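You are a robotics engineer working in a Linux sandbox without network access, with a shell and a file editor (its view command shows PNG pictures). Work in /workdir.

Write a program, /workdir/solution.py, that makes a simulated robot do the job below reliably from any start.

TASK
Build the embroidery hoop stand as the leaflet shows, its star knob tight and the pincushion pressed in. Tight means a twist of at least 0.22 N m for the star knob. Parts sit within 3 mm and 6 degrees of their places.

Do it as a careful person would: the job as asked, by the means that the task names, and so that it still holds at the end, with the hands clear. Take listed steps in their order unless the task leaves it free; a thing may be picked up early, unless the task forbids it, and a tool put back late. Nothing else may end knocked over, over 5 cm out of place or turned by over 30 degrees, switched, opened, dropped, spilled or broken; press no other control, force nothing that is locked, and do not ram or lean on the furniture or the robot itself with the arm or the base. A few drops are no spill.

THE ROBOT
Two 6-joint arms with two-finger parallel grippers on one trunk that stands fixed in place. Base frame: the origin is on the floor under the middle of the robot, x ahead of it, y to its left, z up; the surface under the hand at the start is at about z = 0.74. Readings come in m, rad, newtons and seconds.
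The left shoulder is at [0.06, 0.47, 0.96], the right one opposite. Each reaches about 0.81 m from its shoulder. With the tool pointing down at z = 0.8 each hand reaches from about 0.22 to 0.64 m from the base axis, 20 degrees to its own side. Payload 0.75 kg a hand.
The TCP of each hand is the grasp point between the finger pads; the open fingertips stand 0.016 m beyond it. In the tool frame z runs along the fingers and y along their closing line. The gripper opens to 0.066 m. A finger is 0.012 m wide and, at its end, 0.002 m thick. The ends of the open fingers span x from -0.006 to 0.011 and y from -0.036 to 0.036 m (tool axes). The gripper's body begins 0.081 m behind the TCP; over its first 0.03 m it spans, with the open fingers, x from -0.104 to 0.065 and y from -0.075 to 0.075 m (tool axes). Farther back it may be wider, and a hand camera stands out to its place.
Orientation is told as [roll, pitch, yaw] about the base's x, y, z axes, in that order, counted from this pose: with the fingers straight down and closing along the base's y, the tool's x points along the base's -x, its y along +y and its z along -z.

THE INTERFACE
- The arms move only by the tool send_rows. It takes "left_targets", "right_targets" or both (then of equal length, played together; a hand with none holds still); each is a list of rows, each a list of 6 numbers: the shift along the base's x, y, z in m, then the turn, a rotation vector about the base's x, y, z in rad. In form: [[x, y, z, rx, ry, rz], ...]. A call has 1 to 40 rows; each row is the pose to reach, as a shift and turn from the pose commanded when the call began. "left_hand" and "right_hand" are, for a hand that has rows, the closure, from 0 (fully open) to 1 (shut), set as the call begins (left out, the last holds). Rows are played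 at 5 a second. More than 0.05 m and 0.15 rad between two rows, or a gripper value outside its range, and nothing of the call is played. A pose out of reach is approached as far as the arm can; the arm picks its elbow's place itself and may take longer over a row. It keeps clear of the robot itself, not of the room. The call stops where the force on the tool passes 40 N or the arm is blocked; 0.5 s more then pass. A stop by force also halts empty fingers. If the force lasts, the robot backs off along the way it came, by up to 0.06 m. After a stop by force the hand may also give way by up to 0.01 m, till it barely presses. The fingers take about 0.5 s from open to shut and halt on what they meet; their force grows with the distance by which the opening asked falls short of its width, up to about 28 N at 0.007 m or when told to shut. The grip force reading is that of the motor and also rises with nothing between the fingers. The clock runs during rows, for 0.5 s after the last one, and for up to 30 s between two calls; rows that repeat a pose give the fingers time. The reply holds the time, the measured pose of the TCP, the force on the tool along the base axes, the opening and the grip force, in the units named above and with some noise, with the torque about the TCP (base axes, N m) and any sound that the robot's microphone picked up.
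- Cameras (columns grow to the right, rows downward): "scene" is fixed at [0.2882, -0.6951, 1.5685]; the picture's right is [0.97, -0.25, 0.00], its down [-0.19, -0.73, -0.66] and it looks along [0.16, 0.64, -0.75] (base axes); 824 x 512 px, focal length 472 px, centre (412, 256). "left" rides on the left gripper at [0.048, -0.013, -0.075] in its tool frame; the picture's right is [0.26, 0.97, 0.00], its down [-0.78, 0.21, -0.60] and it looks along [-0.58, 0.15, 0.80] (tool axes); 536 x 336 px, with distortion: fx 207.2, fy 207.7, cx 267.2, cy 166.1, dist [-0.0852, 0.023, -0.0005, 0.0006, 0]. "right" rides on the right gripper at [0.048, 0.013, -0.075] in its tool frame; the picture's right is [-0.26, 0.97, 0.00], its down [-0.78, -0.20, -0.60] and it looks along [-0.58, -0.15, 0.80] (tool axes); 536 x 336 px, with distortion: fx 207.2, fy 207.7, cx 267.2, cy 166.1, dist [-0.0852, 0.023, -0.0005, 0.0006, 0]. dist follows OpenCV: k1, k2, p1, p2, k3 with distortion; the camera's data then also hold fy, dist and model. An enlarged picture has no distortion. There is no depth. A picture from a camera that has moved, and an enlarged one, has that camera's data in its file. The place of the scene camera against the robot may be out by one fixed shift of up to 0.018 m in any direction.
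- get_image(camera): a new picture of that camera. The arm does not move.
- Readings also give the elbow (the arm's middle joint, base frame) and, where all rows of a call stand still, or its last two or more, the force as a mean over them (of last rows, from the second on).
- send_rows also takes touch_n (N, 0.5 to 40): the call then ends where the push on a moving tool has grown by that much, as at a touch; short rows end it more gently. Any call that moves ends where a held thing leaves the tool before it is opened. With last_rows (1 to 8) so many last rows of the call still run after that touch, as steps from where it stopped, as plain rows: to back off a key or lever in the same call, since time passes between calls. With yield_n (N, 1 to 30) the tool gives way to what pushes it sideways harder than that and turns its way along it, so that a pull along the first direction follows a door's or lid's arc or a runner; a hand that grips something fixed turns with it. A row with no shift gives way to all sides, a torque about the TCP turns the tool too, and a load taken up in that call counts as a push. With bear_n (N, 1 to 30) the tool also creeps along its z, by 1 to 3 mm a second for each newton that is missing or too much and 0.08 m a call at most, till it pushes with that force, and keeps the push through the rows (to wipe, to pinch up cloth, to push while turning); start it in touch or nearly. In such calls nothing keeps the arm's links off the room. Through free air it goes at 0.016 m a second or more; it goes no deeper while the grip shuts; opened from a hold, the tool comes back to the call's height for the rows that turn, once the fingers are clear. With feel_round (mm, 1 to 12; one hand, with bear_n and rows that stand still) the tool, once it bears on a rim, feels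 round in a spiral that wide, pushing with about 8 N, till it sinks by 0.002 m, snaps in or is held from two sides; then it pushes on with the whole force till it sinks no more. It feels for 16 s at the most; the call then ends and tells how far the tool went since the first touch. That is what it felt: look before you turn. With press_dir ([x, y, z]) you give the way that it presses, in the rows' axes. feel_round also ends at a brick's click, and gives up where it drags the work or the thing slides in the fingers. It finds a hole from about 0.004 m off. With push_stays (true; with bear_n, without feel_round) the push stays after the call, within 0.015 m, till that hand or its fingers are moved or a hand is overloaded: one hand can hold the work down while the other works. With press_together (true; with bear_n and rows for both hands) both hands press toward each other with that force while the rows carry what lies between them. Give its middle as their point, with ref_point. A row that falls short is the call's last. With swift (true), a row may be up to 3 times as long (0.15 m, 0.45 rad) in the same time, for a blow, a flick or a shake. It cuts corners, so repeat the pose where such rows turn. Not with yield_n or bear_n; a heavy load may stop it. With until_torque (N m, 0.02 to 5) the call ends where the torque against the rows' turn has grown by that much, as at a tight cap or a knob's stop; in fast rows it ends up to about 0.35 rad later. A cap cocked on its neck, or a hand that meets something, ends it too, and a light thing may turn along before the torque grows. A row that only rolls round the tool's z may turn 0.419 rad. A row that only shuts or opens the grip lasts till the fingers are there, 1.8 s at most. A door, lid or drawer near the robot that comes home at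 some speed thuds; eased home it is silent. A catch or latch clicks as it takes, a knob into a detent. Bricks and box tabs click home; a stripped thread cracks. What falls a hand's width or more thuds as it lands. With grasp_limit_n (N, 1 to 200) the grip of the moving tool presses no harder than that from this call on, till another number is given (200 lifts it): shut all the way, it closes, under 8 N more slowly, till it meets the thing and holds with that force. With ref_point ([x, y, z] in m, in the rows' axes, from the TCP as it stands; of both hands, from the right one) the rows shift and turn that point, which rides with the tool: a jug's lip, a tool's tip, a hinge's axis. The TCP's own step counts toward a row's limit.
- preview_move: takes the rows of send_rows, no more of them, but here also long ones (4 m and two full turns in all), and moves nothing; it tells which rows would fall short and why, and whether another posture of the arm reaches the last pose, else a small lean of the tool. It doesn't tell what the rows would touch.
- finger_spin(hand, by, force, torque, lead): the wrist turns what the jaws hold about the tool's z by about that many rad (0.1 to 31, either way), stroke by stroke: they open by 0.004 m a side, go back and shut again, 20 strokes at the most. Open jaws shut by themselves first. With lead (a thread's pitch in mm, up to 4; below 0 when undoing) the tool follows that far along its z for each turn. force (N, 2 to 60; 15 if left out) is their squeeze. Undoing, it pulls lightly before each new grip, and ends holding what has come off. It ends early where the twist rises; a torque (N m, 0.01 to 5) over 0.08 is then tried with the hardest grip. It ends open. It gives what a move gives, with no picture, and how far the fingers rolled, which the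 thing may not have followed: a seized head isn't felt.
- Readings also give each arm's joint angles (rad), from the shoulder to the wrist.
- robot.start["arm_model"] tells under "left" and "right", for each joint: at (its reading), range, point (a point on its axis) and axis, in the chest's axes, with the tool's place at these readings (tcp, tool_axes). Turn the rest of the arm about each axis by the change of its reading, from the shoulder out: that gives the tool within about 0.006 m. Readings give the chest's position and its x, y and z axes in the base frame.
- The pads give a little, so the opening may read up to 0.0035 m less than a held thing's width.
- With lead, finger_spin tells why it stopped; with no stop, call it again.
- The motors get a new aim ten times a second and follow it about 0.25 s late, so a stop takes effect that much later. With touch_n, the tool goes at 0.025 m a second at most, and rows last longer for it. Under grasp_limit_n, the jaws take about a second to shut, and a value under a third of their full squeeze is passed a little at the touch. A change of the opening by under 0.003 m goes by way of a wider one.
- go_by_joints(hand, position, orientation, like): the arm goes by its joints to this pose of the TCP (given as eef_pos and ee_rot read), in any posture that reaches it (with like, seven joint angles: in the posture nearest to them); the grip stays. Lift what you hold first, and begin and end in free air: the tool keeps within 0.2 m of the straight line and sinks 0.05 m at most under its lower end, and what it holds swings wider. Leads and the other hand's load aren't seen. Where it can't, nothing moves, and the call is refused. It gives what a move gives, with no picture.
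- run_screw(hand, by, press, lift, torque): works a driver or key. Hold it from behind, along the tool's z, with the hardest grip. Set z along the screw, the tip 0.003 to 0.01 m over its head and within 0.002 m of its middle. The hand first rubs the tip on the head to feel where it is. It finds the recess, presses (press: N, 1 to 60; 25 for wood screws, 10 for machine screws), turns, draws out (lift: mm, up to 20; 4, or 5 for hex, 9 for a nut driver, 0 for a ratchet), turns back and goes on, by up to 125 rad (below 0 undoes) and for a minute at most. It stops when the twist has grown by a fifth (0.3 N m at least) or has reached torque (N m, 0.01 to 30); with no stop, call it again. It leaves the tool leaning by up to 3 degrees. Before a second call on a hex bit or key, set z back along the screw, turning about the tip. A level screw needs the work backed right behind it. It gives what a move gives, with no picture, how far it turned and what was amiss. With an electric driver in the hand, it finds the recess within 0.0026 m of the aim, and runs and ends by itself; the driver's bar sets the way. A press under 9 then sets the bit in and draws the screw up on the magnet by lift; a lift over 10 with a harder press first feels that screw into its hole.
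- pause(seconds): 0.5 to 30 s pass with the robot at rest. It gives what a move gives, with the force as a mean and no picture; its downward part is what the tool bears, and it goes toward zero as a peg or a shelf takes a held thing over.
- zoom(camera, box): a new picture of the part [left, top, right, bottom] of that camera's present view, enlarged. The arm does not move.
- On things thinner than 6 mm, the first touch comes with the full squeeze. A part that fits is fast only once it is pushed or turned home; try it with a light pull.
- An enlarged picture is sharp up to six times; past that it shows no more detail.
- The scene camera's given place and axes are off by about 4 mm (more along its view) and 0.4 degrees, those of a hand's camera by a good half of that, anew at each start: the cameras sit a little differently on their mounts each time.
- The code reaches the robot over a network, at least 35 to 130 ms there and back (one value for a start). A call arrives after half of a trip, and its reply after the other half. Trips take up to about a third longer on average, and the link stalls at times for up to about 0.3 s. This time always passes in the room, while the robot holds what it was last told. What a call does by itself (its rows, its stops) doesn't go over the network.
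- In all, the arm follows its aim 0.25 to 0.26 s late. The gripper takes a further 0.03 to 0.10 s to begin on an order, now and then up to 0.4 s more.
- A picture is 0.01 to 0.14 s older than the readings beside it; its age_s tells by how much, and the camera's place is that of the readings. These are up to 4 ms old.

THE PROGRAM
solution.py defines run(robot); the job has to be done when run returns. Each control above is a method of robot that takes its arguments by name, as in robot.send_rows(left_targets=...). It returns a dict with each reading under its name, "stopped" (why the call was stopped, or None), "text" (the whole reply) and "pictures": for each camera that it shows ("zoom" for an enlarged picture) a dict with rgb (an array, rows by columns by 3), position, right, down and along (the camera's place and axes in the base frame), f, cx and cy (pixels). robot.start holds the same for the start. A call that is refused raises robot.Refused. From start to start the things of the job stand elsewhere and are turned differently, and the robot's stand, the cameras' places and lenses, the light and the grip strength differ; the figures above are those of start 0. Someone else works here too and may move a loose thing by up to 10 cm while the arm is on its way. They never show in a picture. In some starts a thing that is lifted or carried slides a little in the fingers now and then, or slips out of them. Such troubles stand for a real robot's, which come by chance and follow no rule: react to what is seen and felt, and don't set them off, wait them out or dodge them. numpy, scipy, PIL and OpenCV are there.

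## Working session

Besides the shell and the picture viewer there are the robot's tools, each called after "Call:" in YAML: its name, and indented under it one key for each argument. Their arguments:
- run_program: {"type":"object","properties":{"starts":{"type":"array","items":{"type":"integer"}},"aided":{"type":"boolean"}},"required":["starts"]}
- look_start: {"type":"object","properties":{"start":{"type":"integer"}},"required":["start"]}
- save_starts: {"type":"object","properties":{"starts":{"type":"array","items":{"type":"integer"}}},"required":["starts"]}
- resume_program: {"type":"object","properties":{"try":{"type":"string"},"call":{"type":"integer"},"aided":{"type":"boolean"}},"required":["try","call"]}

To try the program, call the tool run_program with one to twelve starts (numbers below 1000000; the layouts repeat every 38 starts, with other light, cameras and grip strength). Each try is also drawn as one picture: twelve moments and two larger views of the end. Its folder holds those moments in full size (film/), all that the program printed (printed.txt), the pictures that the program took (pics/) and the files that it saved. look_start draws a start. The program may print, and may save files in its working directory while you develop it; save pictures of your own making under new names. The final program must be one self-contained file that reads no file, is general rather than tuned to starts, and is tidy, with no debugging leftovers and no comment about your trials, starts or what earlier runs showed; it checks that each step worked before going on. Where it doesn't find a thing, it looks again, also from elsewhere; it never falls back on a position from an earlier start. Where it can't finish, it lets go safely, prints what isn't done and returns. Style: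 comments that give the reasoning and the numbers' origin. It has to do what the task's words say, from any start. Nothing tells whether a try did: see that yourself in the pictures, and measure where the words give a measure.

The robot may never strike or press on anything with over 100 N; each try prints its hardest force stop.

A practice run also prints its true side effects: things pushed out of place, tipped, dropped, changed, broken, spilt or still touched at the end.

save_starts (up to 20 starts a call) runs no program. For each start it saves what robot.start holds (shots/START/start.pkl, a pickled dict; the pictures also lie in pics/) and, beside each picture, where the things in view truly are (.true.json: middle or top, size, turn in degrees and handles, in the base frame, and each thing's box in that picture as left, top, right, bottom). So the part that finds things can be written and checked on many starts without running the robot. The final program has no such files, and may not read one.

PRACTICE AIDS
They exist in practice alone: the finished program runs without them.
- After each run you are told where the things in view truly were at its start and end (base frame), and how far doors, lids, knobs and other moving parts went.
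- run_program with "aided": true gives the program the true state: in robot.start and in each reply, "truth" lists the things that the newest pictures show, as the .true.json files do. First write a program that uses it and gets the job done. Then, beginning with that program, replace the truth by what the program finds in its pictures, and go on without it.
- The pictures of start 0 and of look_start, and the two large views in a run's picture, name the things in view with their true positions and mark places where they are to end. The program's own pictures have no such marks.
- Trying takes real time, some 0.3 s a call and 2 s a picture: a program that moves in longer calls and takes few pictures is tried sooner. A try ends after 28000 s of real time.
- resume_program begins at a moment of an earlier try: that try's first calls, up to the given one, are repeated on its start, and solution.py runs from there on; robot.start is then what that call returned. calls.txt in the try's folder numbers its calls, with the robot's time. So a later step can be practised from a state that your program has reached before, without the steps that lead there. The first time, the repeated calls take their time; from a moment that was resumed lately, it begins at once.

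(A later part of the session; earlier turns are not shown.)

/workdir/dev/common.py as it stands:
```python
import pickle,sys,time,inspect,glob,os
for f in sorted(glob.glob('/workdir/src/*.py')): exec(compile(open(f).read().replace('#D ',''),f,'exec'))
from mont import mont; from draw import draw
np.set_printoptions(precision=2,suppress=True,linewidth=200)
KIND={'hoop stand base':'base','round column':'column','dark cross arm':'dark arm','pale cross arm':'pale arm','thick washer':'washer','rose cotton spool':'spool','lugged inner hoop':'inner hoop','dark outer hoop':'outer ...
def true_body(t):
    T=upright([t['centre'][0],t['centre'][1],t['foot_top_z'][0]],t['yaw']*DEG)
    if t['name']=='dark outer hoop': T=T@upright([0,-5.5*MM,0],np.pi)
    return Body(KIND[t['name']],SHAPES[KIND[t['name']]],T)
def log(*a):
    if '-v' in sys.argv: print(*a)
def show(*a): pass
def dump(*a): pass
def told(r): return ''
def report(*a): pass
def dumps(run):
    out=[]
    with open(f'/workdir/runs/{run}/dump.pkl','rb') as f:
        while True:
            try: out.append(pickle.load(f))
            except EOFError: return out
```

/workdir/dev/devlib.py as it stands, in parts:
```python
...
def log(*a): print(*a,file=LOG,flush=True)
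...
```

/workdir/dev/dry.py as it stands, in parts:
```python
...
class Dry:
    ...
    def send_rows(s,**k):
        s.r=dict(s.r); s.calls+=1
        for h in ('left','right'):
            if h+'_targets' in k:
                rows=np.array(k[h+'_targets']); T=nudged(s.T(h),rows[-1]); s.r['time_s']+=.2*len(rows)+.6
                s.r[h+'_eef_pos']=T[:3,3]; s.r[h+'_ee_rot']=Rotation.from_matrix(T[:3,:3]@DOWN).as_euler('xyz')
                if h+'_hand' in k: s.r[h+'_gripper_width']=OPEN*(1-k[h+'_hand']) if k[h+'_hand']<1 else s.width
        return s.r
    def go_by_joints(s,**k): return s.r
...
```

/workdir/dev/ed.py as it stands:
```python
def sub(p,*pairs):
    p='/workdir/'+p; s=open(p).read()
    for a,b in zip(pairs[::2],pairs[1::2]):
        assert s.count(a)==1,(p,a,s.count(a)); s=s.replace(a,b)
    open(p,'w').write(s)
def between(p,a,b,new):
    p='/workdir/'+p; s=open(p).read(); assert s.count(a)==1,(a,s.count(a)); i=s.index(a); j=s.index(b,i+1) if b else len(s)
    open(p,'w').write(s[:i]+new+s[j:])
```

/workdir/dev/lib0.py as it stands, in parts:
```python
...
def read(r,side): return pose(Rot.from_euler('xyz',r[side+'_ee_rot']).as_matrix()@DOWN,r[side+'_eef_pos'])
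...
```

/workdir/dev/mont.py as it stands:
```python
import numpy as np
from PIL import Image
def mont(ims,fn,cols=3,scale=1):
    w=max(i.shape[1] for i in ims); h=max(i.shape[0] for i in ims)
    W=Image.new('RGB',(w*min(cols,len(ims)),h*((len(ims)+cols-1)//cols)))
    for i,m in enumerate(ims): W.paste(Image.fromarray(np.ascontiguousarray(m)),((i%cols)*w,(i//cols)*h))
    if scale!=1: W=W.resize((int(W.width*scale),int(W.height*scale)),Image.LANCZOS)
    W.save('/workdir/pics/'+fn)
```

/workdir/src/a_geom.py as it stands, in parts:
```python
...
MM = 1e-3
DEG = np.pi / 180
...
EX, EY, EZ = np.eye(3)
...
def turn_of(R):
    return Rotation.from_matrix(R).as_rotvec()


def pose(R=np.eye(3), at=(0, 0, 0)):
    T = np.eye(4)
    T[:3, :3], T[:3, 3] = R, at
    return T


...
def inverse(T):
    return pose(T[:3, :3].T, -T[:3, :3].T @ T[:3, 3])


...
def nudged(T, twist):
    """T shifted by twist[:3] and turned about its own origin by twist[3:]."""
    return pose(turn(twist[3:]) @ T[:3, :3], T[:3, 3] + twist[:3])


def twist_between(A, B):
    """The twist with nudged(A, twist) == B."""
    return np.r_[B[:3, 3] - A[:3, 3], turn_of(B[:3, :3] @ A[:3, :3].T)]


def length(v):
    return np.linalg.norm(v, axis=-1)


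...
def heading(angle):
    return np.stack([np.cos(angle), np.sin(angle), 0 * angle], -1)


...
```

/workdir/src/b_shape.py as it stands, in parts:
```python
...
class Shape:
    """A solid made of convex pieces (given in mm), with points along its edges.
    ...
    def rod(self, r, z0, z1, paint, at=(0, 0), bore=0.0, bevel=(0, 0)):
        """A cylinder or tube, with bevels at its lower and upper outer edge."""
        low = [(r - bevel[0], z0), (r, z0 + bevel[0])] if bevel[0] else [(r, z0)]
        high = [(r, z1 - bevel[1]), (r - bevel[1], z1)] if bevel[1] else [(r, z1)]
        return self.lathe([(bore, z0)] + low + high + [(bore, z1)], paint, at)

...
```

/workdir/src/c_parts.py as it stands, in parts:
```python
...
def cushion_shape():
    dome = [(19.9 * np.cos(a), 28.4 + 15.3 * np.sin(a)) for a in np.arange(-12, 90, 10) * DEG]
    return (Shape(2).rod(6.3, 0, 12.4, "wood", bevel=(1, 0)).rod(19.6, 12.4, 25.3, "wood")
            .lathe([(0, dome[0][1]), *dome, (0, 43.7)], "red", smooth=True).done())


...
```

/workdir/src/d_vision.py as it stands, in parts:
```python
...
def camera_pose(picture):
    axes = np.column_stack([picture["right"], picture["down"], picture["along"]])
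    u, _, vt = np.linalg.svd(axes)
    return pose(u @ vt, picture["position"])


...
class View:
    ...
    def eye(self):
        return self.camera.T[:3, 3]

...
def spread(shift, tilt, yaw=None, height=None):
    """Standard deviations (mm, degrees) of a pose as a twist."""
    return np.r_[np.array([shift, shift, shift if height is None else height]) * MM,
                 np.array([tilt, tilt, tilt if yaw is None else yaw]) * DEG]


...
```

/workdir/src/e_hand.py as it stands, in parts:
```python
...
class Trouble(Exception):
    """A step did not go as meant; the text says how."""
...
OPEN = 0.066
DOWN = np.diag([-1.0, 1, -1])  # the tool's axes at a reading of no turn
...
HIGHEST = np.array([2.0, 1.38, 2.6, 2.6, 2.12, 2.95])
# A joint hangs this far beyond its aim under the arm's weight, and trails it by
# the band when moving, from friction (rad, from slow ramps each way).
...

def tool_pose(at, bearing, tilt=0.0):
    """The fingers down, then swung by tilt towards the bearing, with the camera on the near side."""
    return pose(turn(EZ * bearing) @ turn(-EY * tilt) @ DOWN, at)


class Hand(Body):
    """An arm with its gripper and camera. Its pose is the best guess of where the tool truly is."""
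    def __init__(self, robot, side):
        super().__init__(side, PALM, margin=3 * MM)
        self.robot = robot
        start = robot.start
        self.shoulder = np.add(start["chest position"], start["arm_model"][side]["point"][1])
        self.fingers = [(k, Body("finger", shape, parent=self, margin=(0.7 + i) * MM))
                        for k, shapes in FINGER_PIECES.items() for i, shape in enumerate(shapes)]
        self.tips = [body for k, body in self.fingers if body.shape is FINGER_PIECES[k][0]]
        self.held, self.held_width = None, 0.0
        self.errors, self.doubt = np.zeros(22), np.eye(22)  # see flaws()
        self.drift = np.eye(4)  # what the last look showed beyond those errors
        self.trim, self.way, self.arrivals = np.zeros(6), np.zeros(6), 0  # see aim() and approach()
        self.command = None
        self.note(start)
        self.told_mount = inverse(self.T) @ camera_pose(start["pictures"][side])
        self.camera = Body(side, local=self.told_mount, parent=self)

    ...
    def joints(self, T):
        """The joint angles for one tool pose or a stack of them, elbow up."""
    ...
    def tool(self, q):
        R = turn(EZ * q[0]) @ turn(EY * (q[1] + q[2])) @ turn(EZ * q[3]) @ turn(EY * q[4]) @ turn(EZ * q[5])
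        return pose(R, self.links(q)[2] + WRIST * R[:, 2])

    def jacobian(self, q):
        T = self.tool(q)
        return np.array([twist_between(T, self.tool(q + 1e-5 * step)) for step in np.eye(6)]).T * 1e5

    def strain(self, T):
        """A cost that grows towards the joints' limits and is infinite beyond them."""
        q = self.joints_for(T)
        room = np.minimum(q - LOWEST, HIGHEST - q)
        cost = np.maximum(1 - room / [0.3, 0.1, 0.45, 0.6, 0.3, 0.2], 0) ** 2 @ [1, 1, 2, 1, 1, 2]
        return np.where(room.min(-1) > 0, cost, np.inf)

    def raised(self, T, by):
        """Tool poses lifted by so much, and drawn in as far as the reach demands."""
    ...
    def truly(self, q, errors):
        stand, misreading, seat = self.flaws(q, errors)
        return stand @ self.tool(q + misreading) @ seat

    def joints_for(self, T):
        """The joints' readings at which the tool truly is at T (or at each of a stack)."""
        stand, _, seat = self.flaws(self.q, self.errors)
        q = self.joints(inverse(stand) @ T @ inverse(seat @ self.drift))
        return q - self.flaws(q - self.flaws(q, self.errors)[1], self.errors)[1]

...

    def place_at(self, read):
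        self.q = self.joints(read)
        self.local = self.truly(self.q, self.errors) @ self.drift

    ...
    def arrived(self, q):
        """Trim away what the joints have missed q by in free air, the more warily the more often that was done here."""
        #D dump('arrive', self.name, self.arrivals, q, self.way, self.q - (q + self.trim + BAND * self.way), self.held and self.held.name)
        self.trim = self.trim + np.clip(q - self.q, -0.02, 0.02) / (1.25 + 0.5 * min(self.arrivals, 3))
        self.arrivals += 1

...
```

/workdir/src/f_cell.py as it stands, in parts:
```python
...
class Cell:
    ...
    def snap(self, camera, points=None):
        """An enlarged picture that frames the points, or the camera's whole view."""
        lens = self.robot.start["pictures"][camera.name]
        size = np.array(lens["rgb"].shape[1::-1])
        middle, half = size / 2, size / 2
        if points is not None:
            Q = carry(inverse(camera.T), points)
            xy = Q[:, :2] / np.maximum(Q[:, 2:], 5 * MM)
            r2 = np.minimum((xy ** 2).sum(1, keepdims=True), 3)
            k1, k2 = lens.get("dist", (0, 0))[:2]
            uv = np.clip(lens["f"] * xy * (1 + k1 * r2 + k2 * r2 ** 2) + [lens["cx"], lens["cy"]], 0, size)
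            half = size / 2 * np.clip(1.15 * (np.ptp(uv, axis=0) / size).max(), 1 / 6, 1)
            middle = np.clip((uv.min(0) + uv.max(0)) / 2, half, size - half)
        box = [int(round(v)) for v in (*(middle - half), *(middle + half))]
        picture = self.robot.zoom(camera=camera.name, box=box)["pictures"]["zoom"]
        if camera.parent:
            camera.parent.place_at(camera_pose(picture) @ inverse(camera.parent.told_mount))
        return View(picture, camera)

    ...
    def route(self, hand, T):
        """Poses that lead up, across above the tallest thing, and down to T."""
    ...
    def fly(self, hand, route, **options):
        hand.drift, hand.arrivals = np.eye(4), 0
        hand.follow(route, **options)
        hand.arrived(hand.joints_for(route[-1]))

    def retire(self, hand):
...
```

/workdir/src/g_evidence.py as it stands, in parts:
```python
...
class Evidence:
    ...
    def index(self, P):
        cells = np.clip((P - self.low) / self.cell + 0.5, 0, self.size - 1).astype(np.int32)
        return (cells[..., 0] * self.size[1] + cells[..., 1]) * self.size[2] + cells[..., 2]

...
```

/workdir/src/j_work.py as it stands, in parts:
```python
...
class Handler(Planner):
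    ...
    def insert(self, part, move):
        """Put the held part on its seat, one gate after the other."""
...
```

```bash
cd /workdir/dev; cat > t.py <<'E'
from common import *
import pickle
np.set_printoptions(precision=2,suppress=True,linewidth=200)
class R: start=pickle.load(open('/workdir/shots/4/start.pkl','rb'))
h=Hand(R,'right')
B=np.array([heading(.85),heading(.85+np.pi/2),EZ])
for key in ((.46,0),(.56,0),(.67,35)):
  for run in ('018_start4','018_start18','018_start2'):
    E=[];X=[];Y=[]
    for reach,tilt,i,rec in [d for d in dumps(run) if len(d)==4]:
        if (reach,tilt)!=key or i<2: continue
        r=[x for x in rec if x[0]!='want']
        E.append([B@x[3]*1e3 for x in r])
        for a,b in zip(r[:-2],r[1:-1]):
            X.append(B@(h.tool(b[1])[:3,3]-h.tool(a[1])[:3,3])*1e3); Y.append(B@(b[3]-a[3])*1e3)
    E=np.array(E);X=np.array(X);Y=np.array(Y)
    print(key,run[-2:],'rms rad',np.sqrt((E[:,:,0]**2).mean(0)),'tan',np.sqrt((E[:,:,1]**2).mean(0)),'z',E[:,:,2].mean(0),E[:,:,2].std(0))
    if run[-1]=='4' or key[1]:
      for k in (0,1):
        o=np.argsort(X[:,k]); print('     ',' '.join('%.1f:%.1f'%(x,y) for x,y in zip(X[o,k],Y[o,k])))
E
python t.py
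```

```text
(0.46, 0) t4 rms rad [0.59 0.63 0.64 0.61 0.46 1.25] tan [1.04 0.56 0.45 0.32 0.36 0.62] z [ 1.33  0.31 -0.1  -0.74 -0.83 -3.49] [0.52 0.43 0.53 0.8  0.84 0.85]
      -1.3:-0.3 -1.3:-0.5 -1.0:-1.6 0.0:-0.1 0.0:0.4 0.0:-0.1 0.0:-0.1 0.0:-0.1 0.2:0.2 0.3:-0.7 0.4:-0.2 0.4:-0.3 0.5:-0.1 0.5:-0.5 0.5:0.3 0.6:0.5 0.6:-0.1 0.6:-0.5 0.6:-0.2 0.6:-0.4 0.7:0.7 0.7:0.1 0.7:2.3 0.8:1.2 0.8:0.8 1.0:1.0 1.4:0.3 2.0:1.7
      -2.9:-2.4 -2.3:-2.5 -1.6:0.2 -1.5:-0.7 -1.3:-0.0 -1.3:-1.0 -1.2:-0.7 -1.0:-0.5 -0.9:-0.7 -0.4:-0.5 -0.2:-0.0 -0.0:-0.1 -0.0:0.1 -0.0:-0.1 -0.0:-0.1 0.0:0.1 0.0:0.0 0.0:0.1 0.0:0.1 0.0:-0.5 0.0:0.1 0.4:1.0 0.4:0.0 1.3:1.0 1.4:0.8 1.6:0.0 1.8:1.6 2.0:0.7
(0.46, 0) 18 rms rad [0.59 0.38 0.35 0.43 0.47 1.35] tan [1.22 0.25 0.2  0.17 0.42 0.57] z [ 1.24  0.61 -0.   -0.33 -0.8  -3.  ] [0.9  1.04 0.81 0.73 0.87 1.24]
(0.46, 0) t2 rms rad [0.48 0.53 0.58 0.75 0.65 1.23] tan [1.44 0.73 0.72 0.58 0.42 0.67] z [ 1.47  0.57  0.11 -0.61 -0.8  -2.89] [0.21 0.43 0.32 0.69 0.66 0.94]
(0.56, 0) t4 rms rad [0.68 0.88 1.01 0.89 0.78 1.02] tan [0.92 0.49 0.34 0.28 0.86 0.87] z [ 2.14  0.39 -0.47 -0.8  -1.59 -2.83] [0.4  0.96 1.17 1.01 1.14 0.88]
      -1.8:-2.5 -1.5:-1.8 -1.4:-0.8 -1.2:-1.2 -1.1:-2.2 0.0:-0.1 0.0:-1.1 0.2:-0.3 0.3:1.3 0.4:0.9 0.4:-0.1 0.4:0.2 0.5:1.0 0.5:-0.2 0.5:-0.0 0.6:-0.1 0.9:-0.1 0.9:-0.8 0.9:1.4 1.2:1.7 1.2:-0.8 1.3:1.4 1.3:0.9 1.3:1.1 1.4:-0.0 1.7:2.6 1.9:1.3 2.2:0.1
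      -1.9:-1.8 -1.7:-0.7 -1.7:-0.6 -1.5:-1.0 -1.4:-0.1 -0.9:-0.3 -0.6:-0.4 -0.4:-0.6 -0.3:-2.2 -0.3:0.1 -0.2:0.1 -0.0:0.1 -0.0:0.1 -0.0:-0.2 -0.0:0.1 0.0:-0.2 0.0:-0.3 0.0:-0.3 0.0:-0.5 0.0:0.1 0.0:0.8 0.5:-0.1 1.1:1.0 1.2:1.1 1.3:0.3 1.4:0.3 1.9:1.6 2.8:1.7
(0.56, 0) 18 rms rad [0.57 0.97 0.94 0.62 1.25 1.42] tan [1.2  0.9  0.47 0.31 0.35 0.37] z [ 2.19 -0.29 -1.4  -1.67 -2.86 -3.2 ] [0.7  1.17 1.44 1.55 1.33 1.14]
(0.56, 0) t2 rms rad [1.05 1.22 0.97 1.36 1.02 0.98] tan [2.11 0.51 0.25 0.59 0.53 0.53] z [ 1.34 -1.   -2.03 -2.37 -2.99 -3.16] [1.23 1.86 1.31 1.13 0.81 0.71]
(0.67, 35) t4 rms rad [2.25 1.31 0.6  0.87 0.59 0.48] tan [1.01 0.49 0.55 0.62 0.59 0.76] z [ 0.4  -0.56 -0.17 -0.74 -1.09 -1.83] [0.81 0.59 0.64 1.01 0.93 0.51]
      -2.1:-3.3 -1.2:-0.8 -1.0:-2.2 -1.0:0.6 -1.0:-0.5 -0.9:0.6 -0.9:-0.7 -0.0:0.4 -0.0:0.1 -0.0:-0.0 -0.0:0.1 0.0:0.1 0.0:0.1 0.0:-0.4 1.0:0.9 1.0:2.4 1.2:1.7 1.4:1.7 1.7:0.5 1.8:2.1 1.9:2.2 2.2:1.1 2.3:2.2 2.4:1.4 2.4:0.9 2.7:0.4 2.8:1.7 2.9:0.6
      -1.7:-1.7 -1.5:-2.1 -1.3:-0.7 -1.0:-0.3 -0.8:-0.1 -0.5:-0.1 -0.5:-0.9 -0.3:-1.0 -0.2:-0.8 -0.1:0.0 -0.1:-1.2 -0.0:0.4 -0.0:0.2 -0.0:0.6 -0.0:0.4 -0.0:0.0 0.0:-0.1 0.5:0.3 0.7:2.0 0.7:0.0 1.1:1.5 1.2:1.2 1.3:0.6 1.3:0.2 1.3:1.3 1.3:-0.0 1.7:1.2 2.4:2.5
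(0.67, 35) 18 rms rad [0.88 0.82 0.61 0.98 0.79 0.94] tan [1.52 0.45 0.55 0.77 0.7  0.86] z [ 1.34 -0.29 -0.56 -1.66 -1.33 -2.23] [0.66 0.98 1.12 0.65 0.72 0.88]
      -1.7:-1.4 -1.6:-1.4 -1.2:-0.2 -1.1:-2.3 -0.3:-1.3 -0.0:-0.4 0.0:-1.1 0.3:-0.3 0.3:-0.1 0.3:2.0 0.4:-0.0 0.4:0.7 0.4:1.3 0.5:-0.2 0.5:1.6 0.6:1.6 0.7:1.7 0.7:0.4 0.9:-0.1 0.9:0.5 1.1:0.7 1.1:0.6 1.2:-0.3 1.2:1.5 1.4:0.8 1.5:0.2 1.6:0.1 2.3:1.5
      -2.0:-1.1 -1.9:-2.1 -1.3:-0.1 -1.2:-1.5 -1.2:-0.8 -1.1:-0.5 -0.7:-0.4 -0.6:-1.2 -0.6:-0.8 -0.3:-0.5 -0.3:-1.1 -0.2:0.1 -0.0:-0.1 -0.0:-0.0 -0.0:0.3 0.0:1.4 0.4:0.5 0.5:0.1 0.7:-0.0 0.7:2.0 0.9:0.2 0.9:0.7 0.9:0.9 1.0:0.1 1.5:2.2 1.9:2.0 2.1:1.5 2.7:1.6
(0.67, 35) t2 rms rad [1.36 0.92 0.31 1.12 0.84 1.24] tan [1.53 0.86 0.64 0.75 0.31 0.4 ] z [ 0.51 -0.3  -0.43 -1.36 -1.69 -3.3 ] [1.47 1.52 0.93 1.64 1.39 1.24]
      -1.5:-1.8 -1.0:-1.4 -1.0:-2.1 -0.9:-1.7 -0.9:0.6 -0.8:-1.8 -0.0:-0.3 -0.0:-0.0 -0.0:-0.1 0.0:-0.7 0.0:0.3 0.0:-0.8 0.2:-0.0 0.2:0.5 0.6:0.3 0.7:1.6 1.2:1.2 1.2:-1.0 1.3:1.3 1.3:-0.3 1.4:1.6 1.4:1.1 1.5:1.2 1.6:-0.3 1.7:2.0 1.9:1.4 2.1:2.1 2.2:2.2
      -2.3:-1.8 -1.8:-1.2 -1.7:-0.8 -1.7:-1.8 -1.6:-2.4 -1.5:0.1 -1.4:-1.5 -1.3:-0.7 -0.9:-1.2 -0.9:0.0 -0.6:-1.5 -0.3:-0.1 -0.2:-0.4 -0.0:0.9 -0.0:0.1 0.0:-0.4 0.0:-0.3 0.0:0.4 0.7:0.6 0.7:1.4 0.8:0.1 0.8:0.3 0.9:1.7 1.0:0.3 1.4:0.1 1.5:2.1 2.1:1.0 2.4:2.2
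```

```bash
cd /workdir/dev; cat > t.py <<'E'
from common import *
import pickle
np.set_printoptions(precision=4,suppress=True,linewidth=200)
s=pickle.load(open('/workdir/shots/4/start.pkl','rb'))
for side in ('left','right'):
    print(side,{k:v for k,v in s['arm_model'][side].items()})
print({k:v for k,v in s['pictures']['left'].items() if k!='rgb'})
for side in ('left','right'):
    D=[];Q=[];M=[];rot=[]
    for n in range(20):
        class R: start=pickle.load(open('/workdir/shots/%d/start.pkl'%n,'rb'))
        h=Hand(R,side); D.append(np.array(R.start[side+'_joint angles'])[[0,1,3,4,5,6]]); Q.append(h.q); M.append(np.r_[h.told_mount[:3,3],turn_of(h.told_mount[:3,:3])]); rot+=R.start[side+'_ee_rot']
    D=np.array(D);Q=np.array(Q)
    sg=np.sign([np.corrcoef(D[:,j],Q[:,j])[0,1] if D[:,j].std()>0 else 1 for j in range(6)])
    print(sg,(Q-sg*D).mean(0),(Q-sg*D).std(0),'mount',np.mean(M,0),np.std(M,0))
    print(sorted(set(np.abs(rot))),np.abs(np.exp(2j*np.pi*D/(0.1*DEG)).mean(0)), R.start['chest position'])
E
python t.py
```

```text
left {'at': [0.76655, 0.37123, 0.0, 1.40342, 0.00087, 1.38963, 0.76027], 'range': [[-3.05433, 3.05433], [-1.81514, 1.22173], [0.0, 0.0], [0.03491, 3.10669], [-3.05433, 3.05433], [-1.8326, 2.19911], [-3.05433, 3.05433]], 'point': [[0.06, 0.47, -0.0481], [0.06, 0.47, 0.0], [0.06, 0.47, 0.0], [0.1784, 0.356, 0.258], [0.3195, 0.2202, 0.2174], [0.39, 0.1522, 0.1972], [0.3882, 0.1538, 0.0925]], 'axis': [[0.0, 0.0, -1.0], [0.6936, 0.7203, 0.0], [0.0, 0.0, 0.0], [0.6936, 0.7203, 0.0], [-0.7054, 0.6793, 0.2026], [0.6935, 0.7204, -0.0008], [0.017, -0.0153, 0.9997]], 'slides': [False, False, False, False, False, False, False], 'tcp': [0.3867, 0.1553, -0.0025], 'tool_axes': [[-0.9999, 0.0052, 0.0163], [0.0054, 0.9999, 0.0152], [-0.0162, 0.0153, -0.9998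]]}
right {'at': [0.68434, 0.03665, 0.0, 1.62124, 0.00105, 1.5022, 0.68434], 'range': [[-3.05433, 3.05433], [-1.81514, 1.22173], [0.0, 0.0], [0.03491, 3.10669], [-3.05433, 3.05433], [-1.8326, 2.19911], [-3.05433, 3.05433]], 'point': [[0.06, -0.47, -0.048], [0.06, -0.47, 0.0], [0.06, -0.47, 0.0], [0.1146, -0.4254, 0.2976], [0.269, -0.2995, 0.2802], [0.3462, -0.2365, 0.2715], [0.3446, -0.2376, 0.1668]], 'axis': [[0.0, 0.0, 1.0], [-0.6321, 0.7748, 0.0], [0.0, 0.0, 0.0], [-0.6321, 0.7748, 0.0], [0.7719, 0.6297, -0.0871], [-0.6321, 0.7749, 0.0011], [-0.0151, -0.0109, -0.9998]], 'slides': [False, False, False, False, False, False, False], 'tcp': [0.3433, -0.2387, 0.0718], 'tool_axes': [[-0.9999, 0.001, 0.0143], [0.0008, 0.9999, -0.0109], [-0.0143, -0.0109, -0.9998]]}
{'position': array([0.3395, 0.1412, 1.034 ]), 'right': array([-0.2515,  0.9677,  0.0189]), 'down': array([0.7865, 0.1929, 0.5866]), 'along': array([ 0.564 ,  0.1624, -0.8097]), 'f': 207.2, 'cx': 267.2, 'cy': 166.1, 'fy': 207.7, 'dist': array([-0.0852,  0.023 , -0.0005,  0.0006,  0.    ]), 'model': 'radial', 'age_s': 0.085}
[-1.  1.  1. -1.  1. -1.] [-0.0002  0.1957 -0.1951  0.0007 -0.0008 -0.0013] [0.0006 0.0008 0.0014 0.0009 0.0007 0.001 ] mount [ 0.0479 -0.0123 -0.0758 -0.5434 -0.4187  1.2641] [0.0006 0.0006 0.0003 0.0008 0.0013 0.0008]
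[np.float64(0.0), np.float64(0.002), np.float64(0.003), np.float64(0.004), np.float64(0.005), np.float64(0.007), np.float64(0.011), np.float64(0.012), np.float64(0.014), np.float64(0.015), np.float64(0.016), np.float64(0.017), np.float64(0.018)] [0.4793 0.5357 0.423  0.9065 0.5148 0.7132] [-0.0001, -0.0, 0.9601]
[1. 1. 1. 1. 1. 1.] [ 0.0001  0.1958 -0.1955 -0.0008 -0.0007  0.0008] [0.0005 0.001  0.0014 0.0009 0.0013 0.0008] mount [ 0.0475  0.0127 -0.0749 -0.448  -0.5824  1.759 ] [0.0004 0.0003 0.0002 0.001  0.0012 0.0008]
[np.float64(0.0), np.float64(0.003), np.float64(0.004), np.float64(0.005), np.float64(0.006), np.float64(0.007), np.float64(0.009), np.float64(0.01), np.float64(0.011), np.float64(0.012), np.float64(0.013), np.float64(0.014), np.float64(0.015), np.float64(0.016), np.float64(0.017), np.float64(0.018), np.float64(0.019), np.float64(0.021)] [0.6615 0.5481 0.5463 0.8442 0.6063 0.545 ] [-0.0001, -0.0, 0.9601]
```

```bash
cd /workdir
cat > dev/t2.py <<'E'
import sys; sys.path.insert(0,'/workdir/dev'); from ed import *
p='src/e_hand.py'
between(p,"# A joint hangs this far beyond","def tool_pose",'''# Friction makes a moving joint trail its aim by this much (rad, from steps each way).
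BAND = np.array([5.5, 12, 8.5, 2, 1.5, 5]) * 1e-3
ELBOW_CRANK = 0.1955  # rad between the upper arm and the line from shoulder to elbow, from arm_model
SHOULDER, FINE = np.eye(6)[1], [1, 3, 4, 5]  # see approach()


''')
sub(p,"        self.trim, self.way, self.arrivals = np.zeros(6), np.zeros(6), 0  # see aim() and approach()\n","",
"        self.held, self.held_width = None, 0.0\n","        self.held = self.grip = None\n")
between(p,"    def jacobian(self, q):","    def strain",'''    def jacobian(self, q, pivot=(0, 0, 0)):
        """How each joint shifts and turns a point given in the tool's axes."""
        T = [self.tool(q + 1e-5 * step) @ pose(at=pivot) for step in np.eye(7)[:, :6]]
        return np.array([twist_between(T[6], moved) for moved in T[:6]]).T * 1e5

''')
s=open(p).read(); s=s[:s.index("    def place_at(self, read):")]+'''    def pose_at(self, q):
        return self.truly(q, self.errors) @ self.drift

    def stand_at(self, q):
        self.q, self.local = q, self.pose_at(q)

    def place_at(self, read):
        """Angles are read in steps of 0.1 degree and places in steps of 0.1 mm: take both together."""
        steps = spread(0.1, 0.1)
        A = np.vstack([self.jacobian(self.angles) / steps[:, None], np.eye(6) / steps[3]])
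        lack = np.r_[twist_between(self.tool(self.angles), read) / steps, np.zeros(6)]
        self.stand_at(self.angles + np.linalg.lstsq(A, lack, rcond=None)[0])

    def believe(self):
        """Keep the pose that a fit has just given this hand."""
        self.drift = inverse(self.truly(self.q, self.errors)) @ self.local

    def note(self, reply):
        self.reply = reply
        self.width = float(np.clip(reply[self.name + "_gripper_width"], 0, OPEN))
        for k, finger in self.fingers:
            finger.local = pose(at=EY * k * self.width / 2)
        waist, lean, _, bend, roll, pitch, spin = reply[self.name + "_joint angles"]
        k = -np.sign(self.shoulder[1])  # the left arm counts like a mirror image of the right
        self.angles = np.array([k * waist, lean + ELBOW_CRANK, bend - ELBOW_CRANK, k * roll, pitch, k * spin])
        axes = Rotation.from_euler("xyz", reply[self.name + "_ee_rot"]).as_matrix() @ DOWN
        self.place_at(pose(axes, reply[self.name + "_eef_pos"]))

    # Moving.

    def aim(self, q, way=0):
        """The command that brings the joints to q against friction, and against their sag (rad, from steps each way)."""
        return self.tool(q + BAND * way - [0, 0.0065 + 0.02 * np.sin(q[1]), 0.01, 0, 0, 0])

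    def anchor(self):
        """Rows count from the commanded pose, which is not told: command a known one, right here."""
        self.command = self.aim(self.q)
        try:
            self.note(self.robot.go_by_joints(
                hand=self.name, position=self.command[:3, 3].tolist(), like=self.reply[self.name + "_joint angles"],
                orientation=Rotation.from_matrix(self.command[:3, :3] @ DOWN).as_euler("xyz").tolist()))
        except self.robot.Refused:
            #D log('anchor refused', traceback.format_exc()[-200:])
            self.command = self.tool(self.q)  # which it is after most stops

    def send(self, commands, **options):
        if self.command is None:
            self.anchor()
        rows, last = [], self.command
        for T in commands:
            twist = twist_between(last, T)
            n = int(max(length(twist[:3]) / 0.048, length(twist[3:]) / 0.145)) + 1
            rows += [nudged(last, twist * (i + 1) / n) for i in range(n)]
            last = T
        for i in range(0, len(rows), 40):
            batch = rows[i:i + 40]
            targets = {self.name + "_targets": [twist_between(self.command, T).tolist() for T in batch]}
            self.note(self.robot.send_rows(**targets, **options))
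            self.command = batch[-1]
            #D dump('sent', self.name, self.joints(self.command), self.q, self.angles, self.reply[self.name + '_wrist_force'], self.reply[self.name + '_torque'], self.reply['stopped'], options); 'ound' in self.reply['text'] and log('   HEARD', told(self.reply))
            if self.reply["stopped"] or "bear_n" in options:
                self.command = None
            if self.held and self.width < min(self.grip.width - 4.5 * MM, self.grip.width / 2):
                raise Trouble(f"the {self.held.name} has slipped out of the fingers")
            if self.reply["stopped"] and "bear_n" not in options:
                raise Trouble(f"the {self.name} arm stopped: {self.reply['stopped']}")

    def drive(self, path, **options):
        """Take the joints along the path and let them settle; then slacken their aims, or they would creep on."""
        commands, last, way = [], self.q, 0
        for q in path:
            way = np.clip(way + (q - last) / 1e-3, -1, 1)
            commands.append(self.aim(q, way))
            last = q
        if last[2] < 0.1 or abs(last[5]) > 3.08:
            raise Trouble(f"the {self.name} arm does not reach there")
        self.send(commands + commands[-1:] * 2 + [self.aim(last)], **options)

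    def follow(self, path, **options):
        self.drive(self.joints_for(np.array(path)), **options)

    def line(self, T, step=10 * MM, **options):
        """Move straight to T, by about step a row and slowest at the end."""
        twist = twist_between(self.T, T)
        n = int(max(length(twist[:3]), 0.15 * length(twist[3:])) / step) + 2
        self.follow([nudged(self.T, twist * (1 - left ** 1.3)) for left in np.linspace(1, 0, n + 1)[1:]], **options)

    def rise(self, by, step=10 * MM, **options):
        self.line(self.raised(self.T, by), step, **options)

    def by_wrist(self, q, pivot):
        """Joint angles that put the pivot where q does while waist and elbow stay as they are, and the lean that costs."""
        J, step = self.jacobian(q, pivot), self.q - q
        step[FINE] -= np.linalg.solve(J[[0, 1, 2, 5]][:, FINE], (J @ step)[[0, 1, 2, 5]])
        return q + step, length((J @ step)[3:])

    def approach(self, T, pivot=(0, 0, 0), beyond=0.0, lift=5 * MM):
        """Come down on T from just above it, and go on beyond; the pivot (tool's axes) lands within about 0.6 mm.

        The big joints stick and then jump by millimetres, the wrist hardly does. So
        waist and elbow stay stuck, the wrist aims, and the shoulder alone goes down.
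        """
        ideal = self.joints_for(T)
        up = SHOULDER / self.jacobian(ideal, pivot)[2, 1]
        for tries_left in (2, 1, 0):
            q, lean = self.by_wrist(ideal, pivot)
            clear = self.q + SHOULDER * min((q + lift * up - self.q)[1], 0)
            if lean < 0.8 * DEG or not tries_left:
                break
            if (self.T - T)[2, 3] < 1.5 * MM:
                self.drive([self.q + lift * up])
            self.line(self.pose_at(ideal + lift * up))
        #D log('       approach lean %.2f after %d' % (lean / DEG, 2 - tries_left))
        q = ideal + (q - ideal) * min(2 * DEG / lean, 1)
        top = (clear - q)[1] / up[1]
        self.drive([clear] + [q + height * up for height in (top, *np.linspace(top, -beyond, int((top + beyond) / (3 * MM)) + 2))])
        return q - beyond * up

    def wriggle(self, q, pivot, radius):
        """Keep bearing down as at q, while the wrist rubs the pivot round in a spiral."""
        steer = np.linalg.inv(self.jacobian(q, pivot)[[0, 1, 5], 3:])
        sizes = np.interp(np.arange(15), [0, 10, 14], [0.3, 1, 0])
        self.drive([q] + [q + np.r_[0, 0, 0, steer @ (size * (radius * heading(1.1 * k) + 1.5 * DEG * np.sin(1.7 * k) * EZ))]
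                          for k, size in enumerate(sizes)])

    def bear(self, force, rows, **options):
        self.send([self.aim(self.q)] * rows, bear_n=force, press_dir=[0, 0, -1], **options)

    def set_jaws(self, width):
        self.send([self.aim(self.q)] * 2, **self.jaws(width))

    def jaws(self, width):
        """The option that opens the jaws so far as a move begins."""
        return {self.name + "_hand": float(np.clip(1 - width / OPEN, 0, 1))}


'''
open(p,'w').write(s)
sub('src/f_cell.py','''        hand.drift, hand.arrivals = np.eye(4), 0
        hand.follow(route, **options)
        hand.arrived(hand.joints_for(route[-1]))
''','''        hand.drift = np.eye(4)
        hand.follow(route, **options)
''','''        if camera.parent:
            camera.parent.place_at(''','''        if camera.parent:
            #D dump('snap', camera.name, twist_between(camera.parent.tool(camera.parent.q), camera_pose(picture) @ inverse(camera.parent.told_mount)))
            camera.parent.place_at(''')
sub('src/c_parts.py','''Shape(2).rod(6.3, 0, 12.4, "wood", bevel=(1, 0)).rod(19.6, 12.4, 25.3, "wood")''','''Shape(2).rod(5.9, 0, 10, "wood", bevel=(1, 0)).rod(19.6, 10, 25.3, "wood", bevel=(2.4, 0))''')
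E
python dev/t2.py; cat dev/ed.py dev/dry.py dev/dry.sh dev/l.py dev/v.py; python dev/l.py 016_start4 | cut -c1-220 | head -70
```

```text
def sub(p,*pairs):
    p='/workdir/'+p; s=open(p).read()
    for a,b in zip(pairs[::2],pairs[1::2]):
        assert s.count(a)==1,(p,a,s.count(a)); s=s.replace(a,b)
    open(p,'w').write(s)
def between(p,a,b,new):
    p='/workdir/'+p; s=open(p).read(); assert s.count(a)==1,(a,s.count(a)); i=s.index(a); j=s.index(b,i+1) if b else len(s)
    open(p,'w').write(s[:i]+new+s[j:])
"""Kinematic dry run of the job on the true layouts (no physics, no pictures)."""
from top import *
import __main__, common
def bodies(s):
    out=[]
    tr=[t for t in truth(s) if t['name'] in KIND]
    for t in tr: out.append(true_body(t)); out[-1].t=t; out[-1].merit=1
    if s==16: out.append(Body('board',SHAPES['board'],upright((.49,-.30,TABLE_Z),-np.pi/2))); out[-1].t=dict(tilt=0)
    boards=[b for b in out if b.name=='board']
    for b in out:
        if b.t['tilt']>3:
            best=None; bd=min(boards,key=lambda x:length(x.centre-b.centre)); P=b.shape.points
            for a in np.arange(0,360,3)*DEG:
                R=turn(heading(a)*b.t['tilt']*DEG)@b.T[:3,:3]; Q=P@R.T
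                at=np.array(b.t['centre'])-R@b.shape.centre; at[2]=TABLE_Z-Q[:,2].min()
                d=bd.distance(Q+at).min()
                if best is None or d>best[0]: best=d,pose(R,at)
            b.local=best[1]
    return out
class Dry:
    class Refused(Exception): pass
    def __init__(s,start):
        s.start=pickle.load(open(f'/workdir/shots/{start}/start.pkl','rb')); s.r=dict(s.start,stopped=None,text='twist'); s.calls=s.pics=0
    def T(s,h): return pose(Rotation.from_euler('xyz',s.r[h+'_ee_rot']).as_matrix()@DOWN,s.r[h+'_eef_pos'])
    def send_rows(s,**k):
        s.r=dict(s.r); s.calls+=1
        for h in ('left','right'):
            if h+'_targets' in k:
                rows=np.array(k[h+'_targets']); T=nudged(s.T(h),rows[-1]); s.r['time_s']+=.2*len(rows)+.6
                s.r[h+'_eef_pos']=T[:3,3]; s.r[h+'_ee_rot']=Rotation.from_matrix(T[:3,:3]@DOWN).as_euler('xyz')
                if h+'_hand' in k: s.r[h+'_gripper_width']=OPEN*(1-k[h+'_hand']) if k[h+'_hand']<1 else s.width
        return s.r
    def go_by_joints(s,**k): return s.r
    finger_spin=pause=go_by_joints
SAG*=0; BAND*=0
class B(Builder):
    def glance(s,h,p): s.robot.pics+=1
    def watch(s,p,seat,wide=False,**k): s.robot.pics+=2; return s.offset(p,seat)
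    def pick(s,p,m): s.robot.width=m.grip.width; super().pick(p,m); s.robot.width=0
    def find_again(s,b): b.local=upright((*b.centre[:2],TABLE_Z),yaw_of(b.T)); s.story.append('SHOVE')
    def lower(s,h,seat,height,free,**k): return super().lower(h,seat,max(height,0),free,**k)
    def carry_out(s,p,m):
        if m.hand: s.story.append('%s%s %s%.0f/%.0f'%(p.name[:6],'' if m.seat.parent and s.all('base')[0] in m.seat.chain() else '*',m.hand.name[0].upper(),tilt_of(m.grip.hold@pose(DOWN))/DEG,m.cost)); return super().carry_out(p,m)
    def plan_slide(s,b):
        r=super().plan_slide(b); P=carry(r[0][-1].T,np.r_[POST,0]*MM); s.story.append('slide %s %s'%(twist_between(b.T,r[0][-1].T)[[0,1,5]],np.array([length((P-h.shoulder)[:2]) for h in s.hands]))); return r
if __name__=='__main__':
  for st in [int(a) for a in sys.argv[1:] if a!='-v']:
    r=Dry(st); r.width=0; c=B(r); c.story=[]; c.things=bodies(st); c.fence(); c.mark_leg_board(); t=time.time()
    c.brink=np.array([min(min(b.points[:,0].min() for b in c.things)-.003,np.mean([b.centre[0] for b in c.all('board')])-.19),0])
    try: c.build()
    except Lost as e: c.story.append('LOST '+str(e))
    print(st,'t=%.0f calls %d pics %d cpu %.0f:'%(r.r['time_s'],r.calls,r.pics,time.time()-t),', '.join(c.story),flush=True)
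cd /workdir/dev; export OMP_NUM_THREADS=1; (python dry.py 0 1 2 3 4 5 6 7 8 9 > /tmp/a 2>&1 &  python dry.py 10 11 12 13 14 15 16 17 18 19 > /tmp/b 2>&1; wait); cat /tmp/a /tmp/b | sed -E 's/, [a-z ]+ [LR][0-9]+\/[012]\b//g; s/calls [0-9]+ pics [0-9]+//'
import sys,re
def f(m):
    v=float(m.group(0)); s=('%.1f'%v).replace('-0.0','0').rstrip('0').rstrip('.') if abs(v)>=.05 else '0'
    return s.replace('0.','.',1) if abs(v)<1 and s.lstrip('-').startswith('0.') else s
pat=sys.argv[2] if len(sys.argv)>2 else None
for l in open(f'/workdir/runs/{sys.argv[1]}/log.txt'):
    if (re.search(pat,l) if pat else not re.search(r'guess |orient |^mount|glance |joints allow|spot |^ +[~^]|^  File|^    (self|c\.|raise)',l)):
        l=re.sub(r' from \[.*?\] to \[.*?\]| drift \[[^]]*\] \[[^]]*\]$|np.float64|array|right joints allow.*|left joints allow.*','',l.rstrip())
        if not pat: l=re.sub(r'((?:lower [-\d.]+|at grip|of [\d.]+) \[ *\S+ +\S+ +\S+)[^]]*\]',r'\1]',l); l=re.sub(r' t [\d.]+$','',l)
        print(re.sub(r'\[ ','[',re.sub(r' \]',']',re.sub(' +',' ',re.sub(r'-?\d+\.\d*(e[-+]\d+)?',f,l)))).replace(',','')[:260])
import sys,numpy as np
from PIL import Image
from mont import mont
ims=[]
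for a in sys.argv[1:]:
    if '_' in a: run=a
    else: ims.append(np.array(Image.open(f'/workdir/runs/{run}/v{int(a):03d}.jpg')))
mont(ims,'a.png',1 if ims[0].shape[1]>600 else 2)
18:30:21
brink [282 0] views 22 missing [] t 58.2 18:32:51
STOCK
slide [-.1 0 0 0 0 .2] cost 5.1 reach [.7 .6] []
== drag 1.5 right tilt 30
 at grip [1.2 -5.5 -3.8] open 34 room 20
 at grip [.7 -4.2 -3.9] open 34 room 20
 at grip [-.1 -3 -3.8] open 34 room 20
TROUBLE the fingers do not get round the base
 look_for base [.5 -.1 .8] .2 5 (([505.8 -73.3 786.7]) (.8) (.1))
v2slide [-.1 0 0 0 0 .2] cost 5.1 reach [.7 .6] []
== drag 1.5 right tilt 30
 at grip [.8 -1.4 -3.8] open 34 room 20
 at grip [-.6 -1.9 -4.2] open 34 room 20
 at grip [1.1 -.2 -.9] open 34 room 20
 gripped 11.6 of 12 [1.2 -.3 -1]
 dragged [7.5 -5.7 -.1 .2 -.2 -1.2] [10.7 9.5 -7.4]
== carry spool cost 0 right tilt 0 gates 18:35:23
 at grip [.6 .4 .1] open 48 room 17.5
 gripped 24.8 of 25.5 [.6 .5 -.8]
v6 watch WIDE off [-.6 -5 77.4 -.2 .6 0] sup [.7 .8 .8 .7]
 lower 35 [1.8 1.9 35.8] F [.7 .2 2.9] w 24.8
v7 watch off [1 1.3 36 .1 -.7 0] sup [.7 .7 .7 .9]
 lower 32 [1.5 -.1 32.6] F [.1 .3 3.6] w 24.8
 lower 25 [2.7 .1 30.9] F [-2.5 -5.7 12.5] w 24.8
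v8 watch off [2.3 .1 30.9 .1 -.3 0] sup [.7 .7 .8 .8]
 lower 32 [.3 2.6 31.4] F [2.6 -.4 3.2] w 24.8
 lower 25 [-1 -.4 24.1] F [1.4 .7 2.5] w 24.8
 lower -2 [-.6 -.1 .9] F [1.8 -.2 6.9] w 24.8
v9 watch off [-.8 -.8 .7 -.8 -.6 0] sup [.6 .7 .7 .8]
== carry pincushion cost .4 right tilt 0 gates 18:36:42
 at grip [-.5 1.9 .2] open 62 room 5.6
 gripped 38.6 of 39.5 [-1.1 1.6 -1.1]
v11 watch WIDE off [-.3 .5 93 .5 -2.5 0] sup [.7 .8 .7 .9]
 lower 17.4 [1.2 -1.7 17] F [.1 .4 3.1] w 38.6
v12 watch off [-.1 -.5 16.5 -.5 1 0] sup [.6 .7 .7 .9]
 lower 14.4 [1.1 -1.1 12.6] F [.9 .2 2.8] w 38.6
 lower 7.4 [.5 -.9 8.4] F [-.4 -1.7 3.1] w 38.6
 lower -2 [.6 .4 2.9] F [-.6 -.1 11.2] w 38.6
v13 watch off [.1 -.2 3.6 -.7 0 0] sup [.7 .6 .7 .7]
 lower -10 [1.5 2 3.2] F [0 -1.1 19.4] w 38.6
v14 watch off [.5 .7 3.3 -1.1 -.9 0] sup [.7 .6 .5 .4]
 lower -20 [1.8 2.2 2.7] F [-7.2 -14.3 25.8] w 38.6
v15 watch off [.5 1.4 3.1 -1.1 -.5 0] sup [.7 .6 .4 .3]
 lower 0 [.9 2.6 2.3] F [4.4 5.5 6.8] w 38.4
v16 watch off [.5 1.8 2.6 -.8 -1.7 0] sup [.6 .6 .4 .3]
== carry column cost .2 right tilt 10 gates 18:38:09
 at grip [-.1 1 -.5] open 66 room 15.5
 gripped 40.6 of 41.6 [-.3 1.4 -.7]
v18 watch WIDE off [-7.6 -3 78.4 -.4 .2 0] sup [.8 .8 .7 .8]
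 lower 72 [1.7 -1.6 72.1] F [.3 0 3.1] w 40.6
v19 watch off [.7 -1.5 72.9 .6 -.1 0] sup [.8 .7 .6 .5]
 lower 69 [-.2 -1.1 68.9] F [2.4 1.5 3.1] w 40.6
 lower 62 [1.8 -1.9 60.7] F [2.3 1.6 2.4] w 40.6
 lower 51 [1 -1.6 50.7] F [.6 0 3.3] w 40.6
 lower 44 [.6 0 44.6] F [.7 .7 3.1] w 40.6
 lower -2 [4.5 9.2 20.2] F [1.1 1.6 16.4] w 38.9
v20 watch off [6.9 .2 14.4 -1.7 -7.5 0] sup [.2 .2 .6 .7]
TROUBLE the column is not seen where it should be
 look_for column [.5 -.1 .8] .1 5 (([459.1 -61.4 782.3]) (.7) (.7))
v21== carry column cost .4 right tilt 10 gates 18:40:09
 at grip [.7 -2.7 -5.6] open 66 room 15.5
 at grip [.5 -1 -1.3] open 66 room 15.5
 at grip [1 -.7 -.4] open 66 room 15.5
 gripped 39.3 of 41.6 [.7 -1.1 -1.7]
v23 watch WIDE off [-2.4 -3.2 79.7 -.8 .9 0] sup [.7 .8 .7 .8]
 lower 72 [2.1 1.5 74.5] F [1.2 -.4 3.8] w 39.3
v24 watch off [1.4 2.1 74.6 .2 -.4 0] sup [.8 .7 .7 .7]
 lower 69 [-.3 -.6 69.7] F [-.4 -1.1 3.5] w 39.3
 lower 62 [.3 .8 62.4] F [.9 .3 2.6] w 39.2
```

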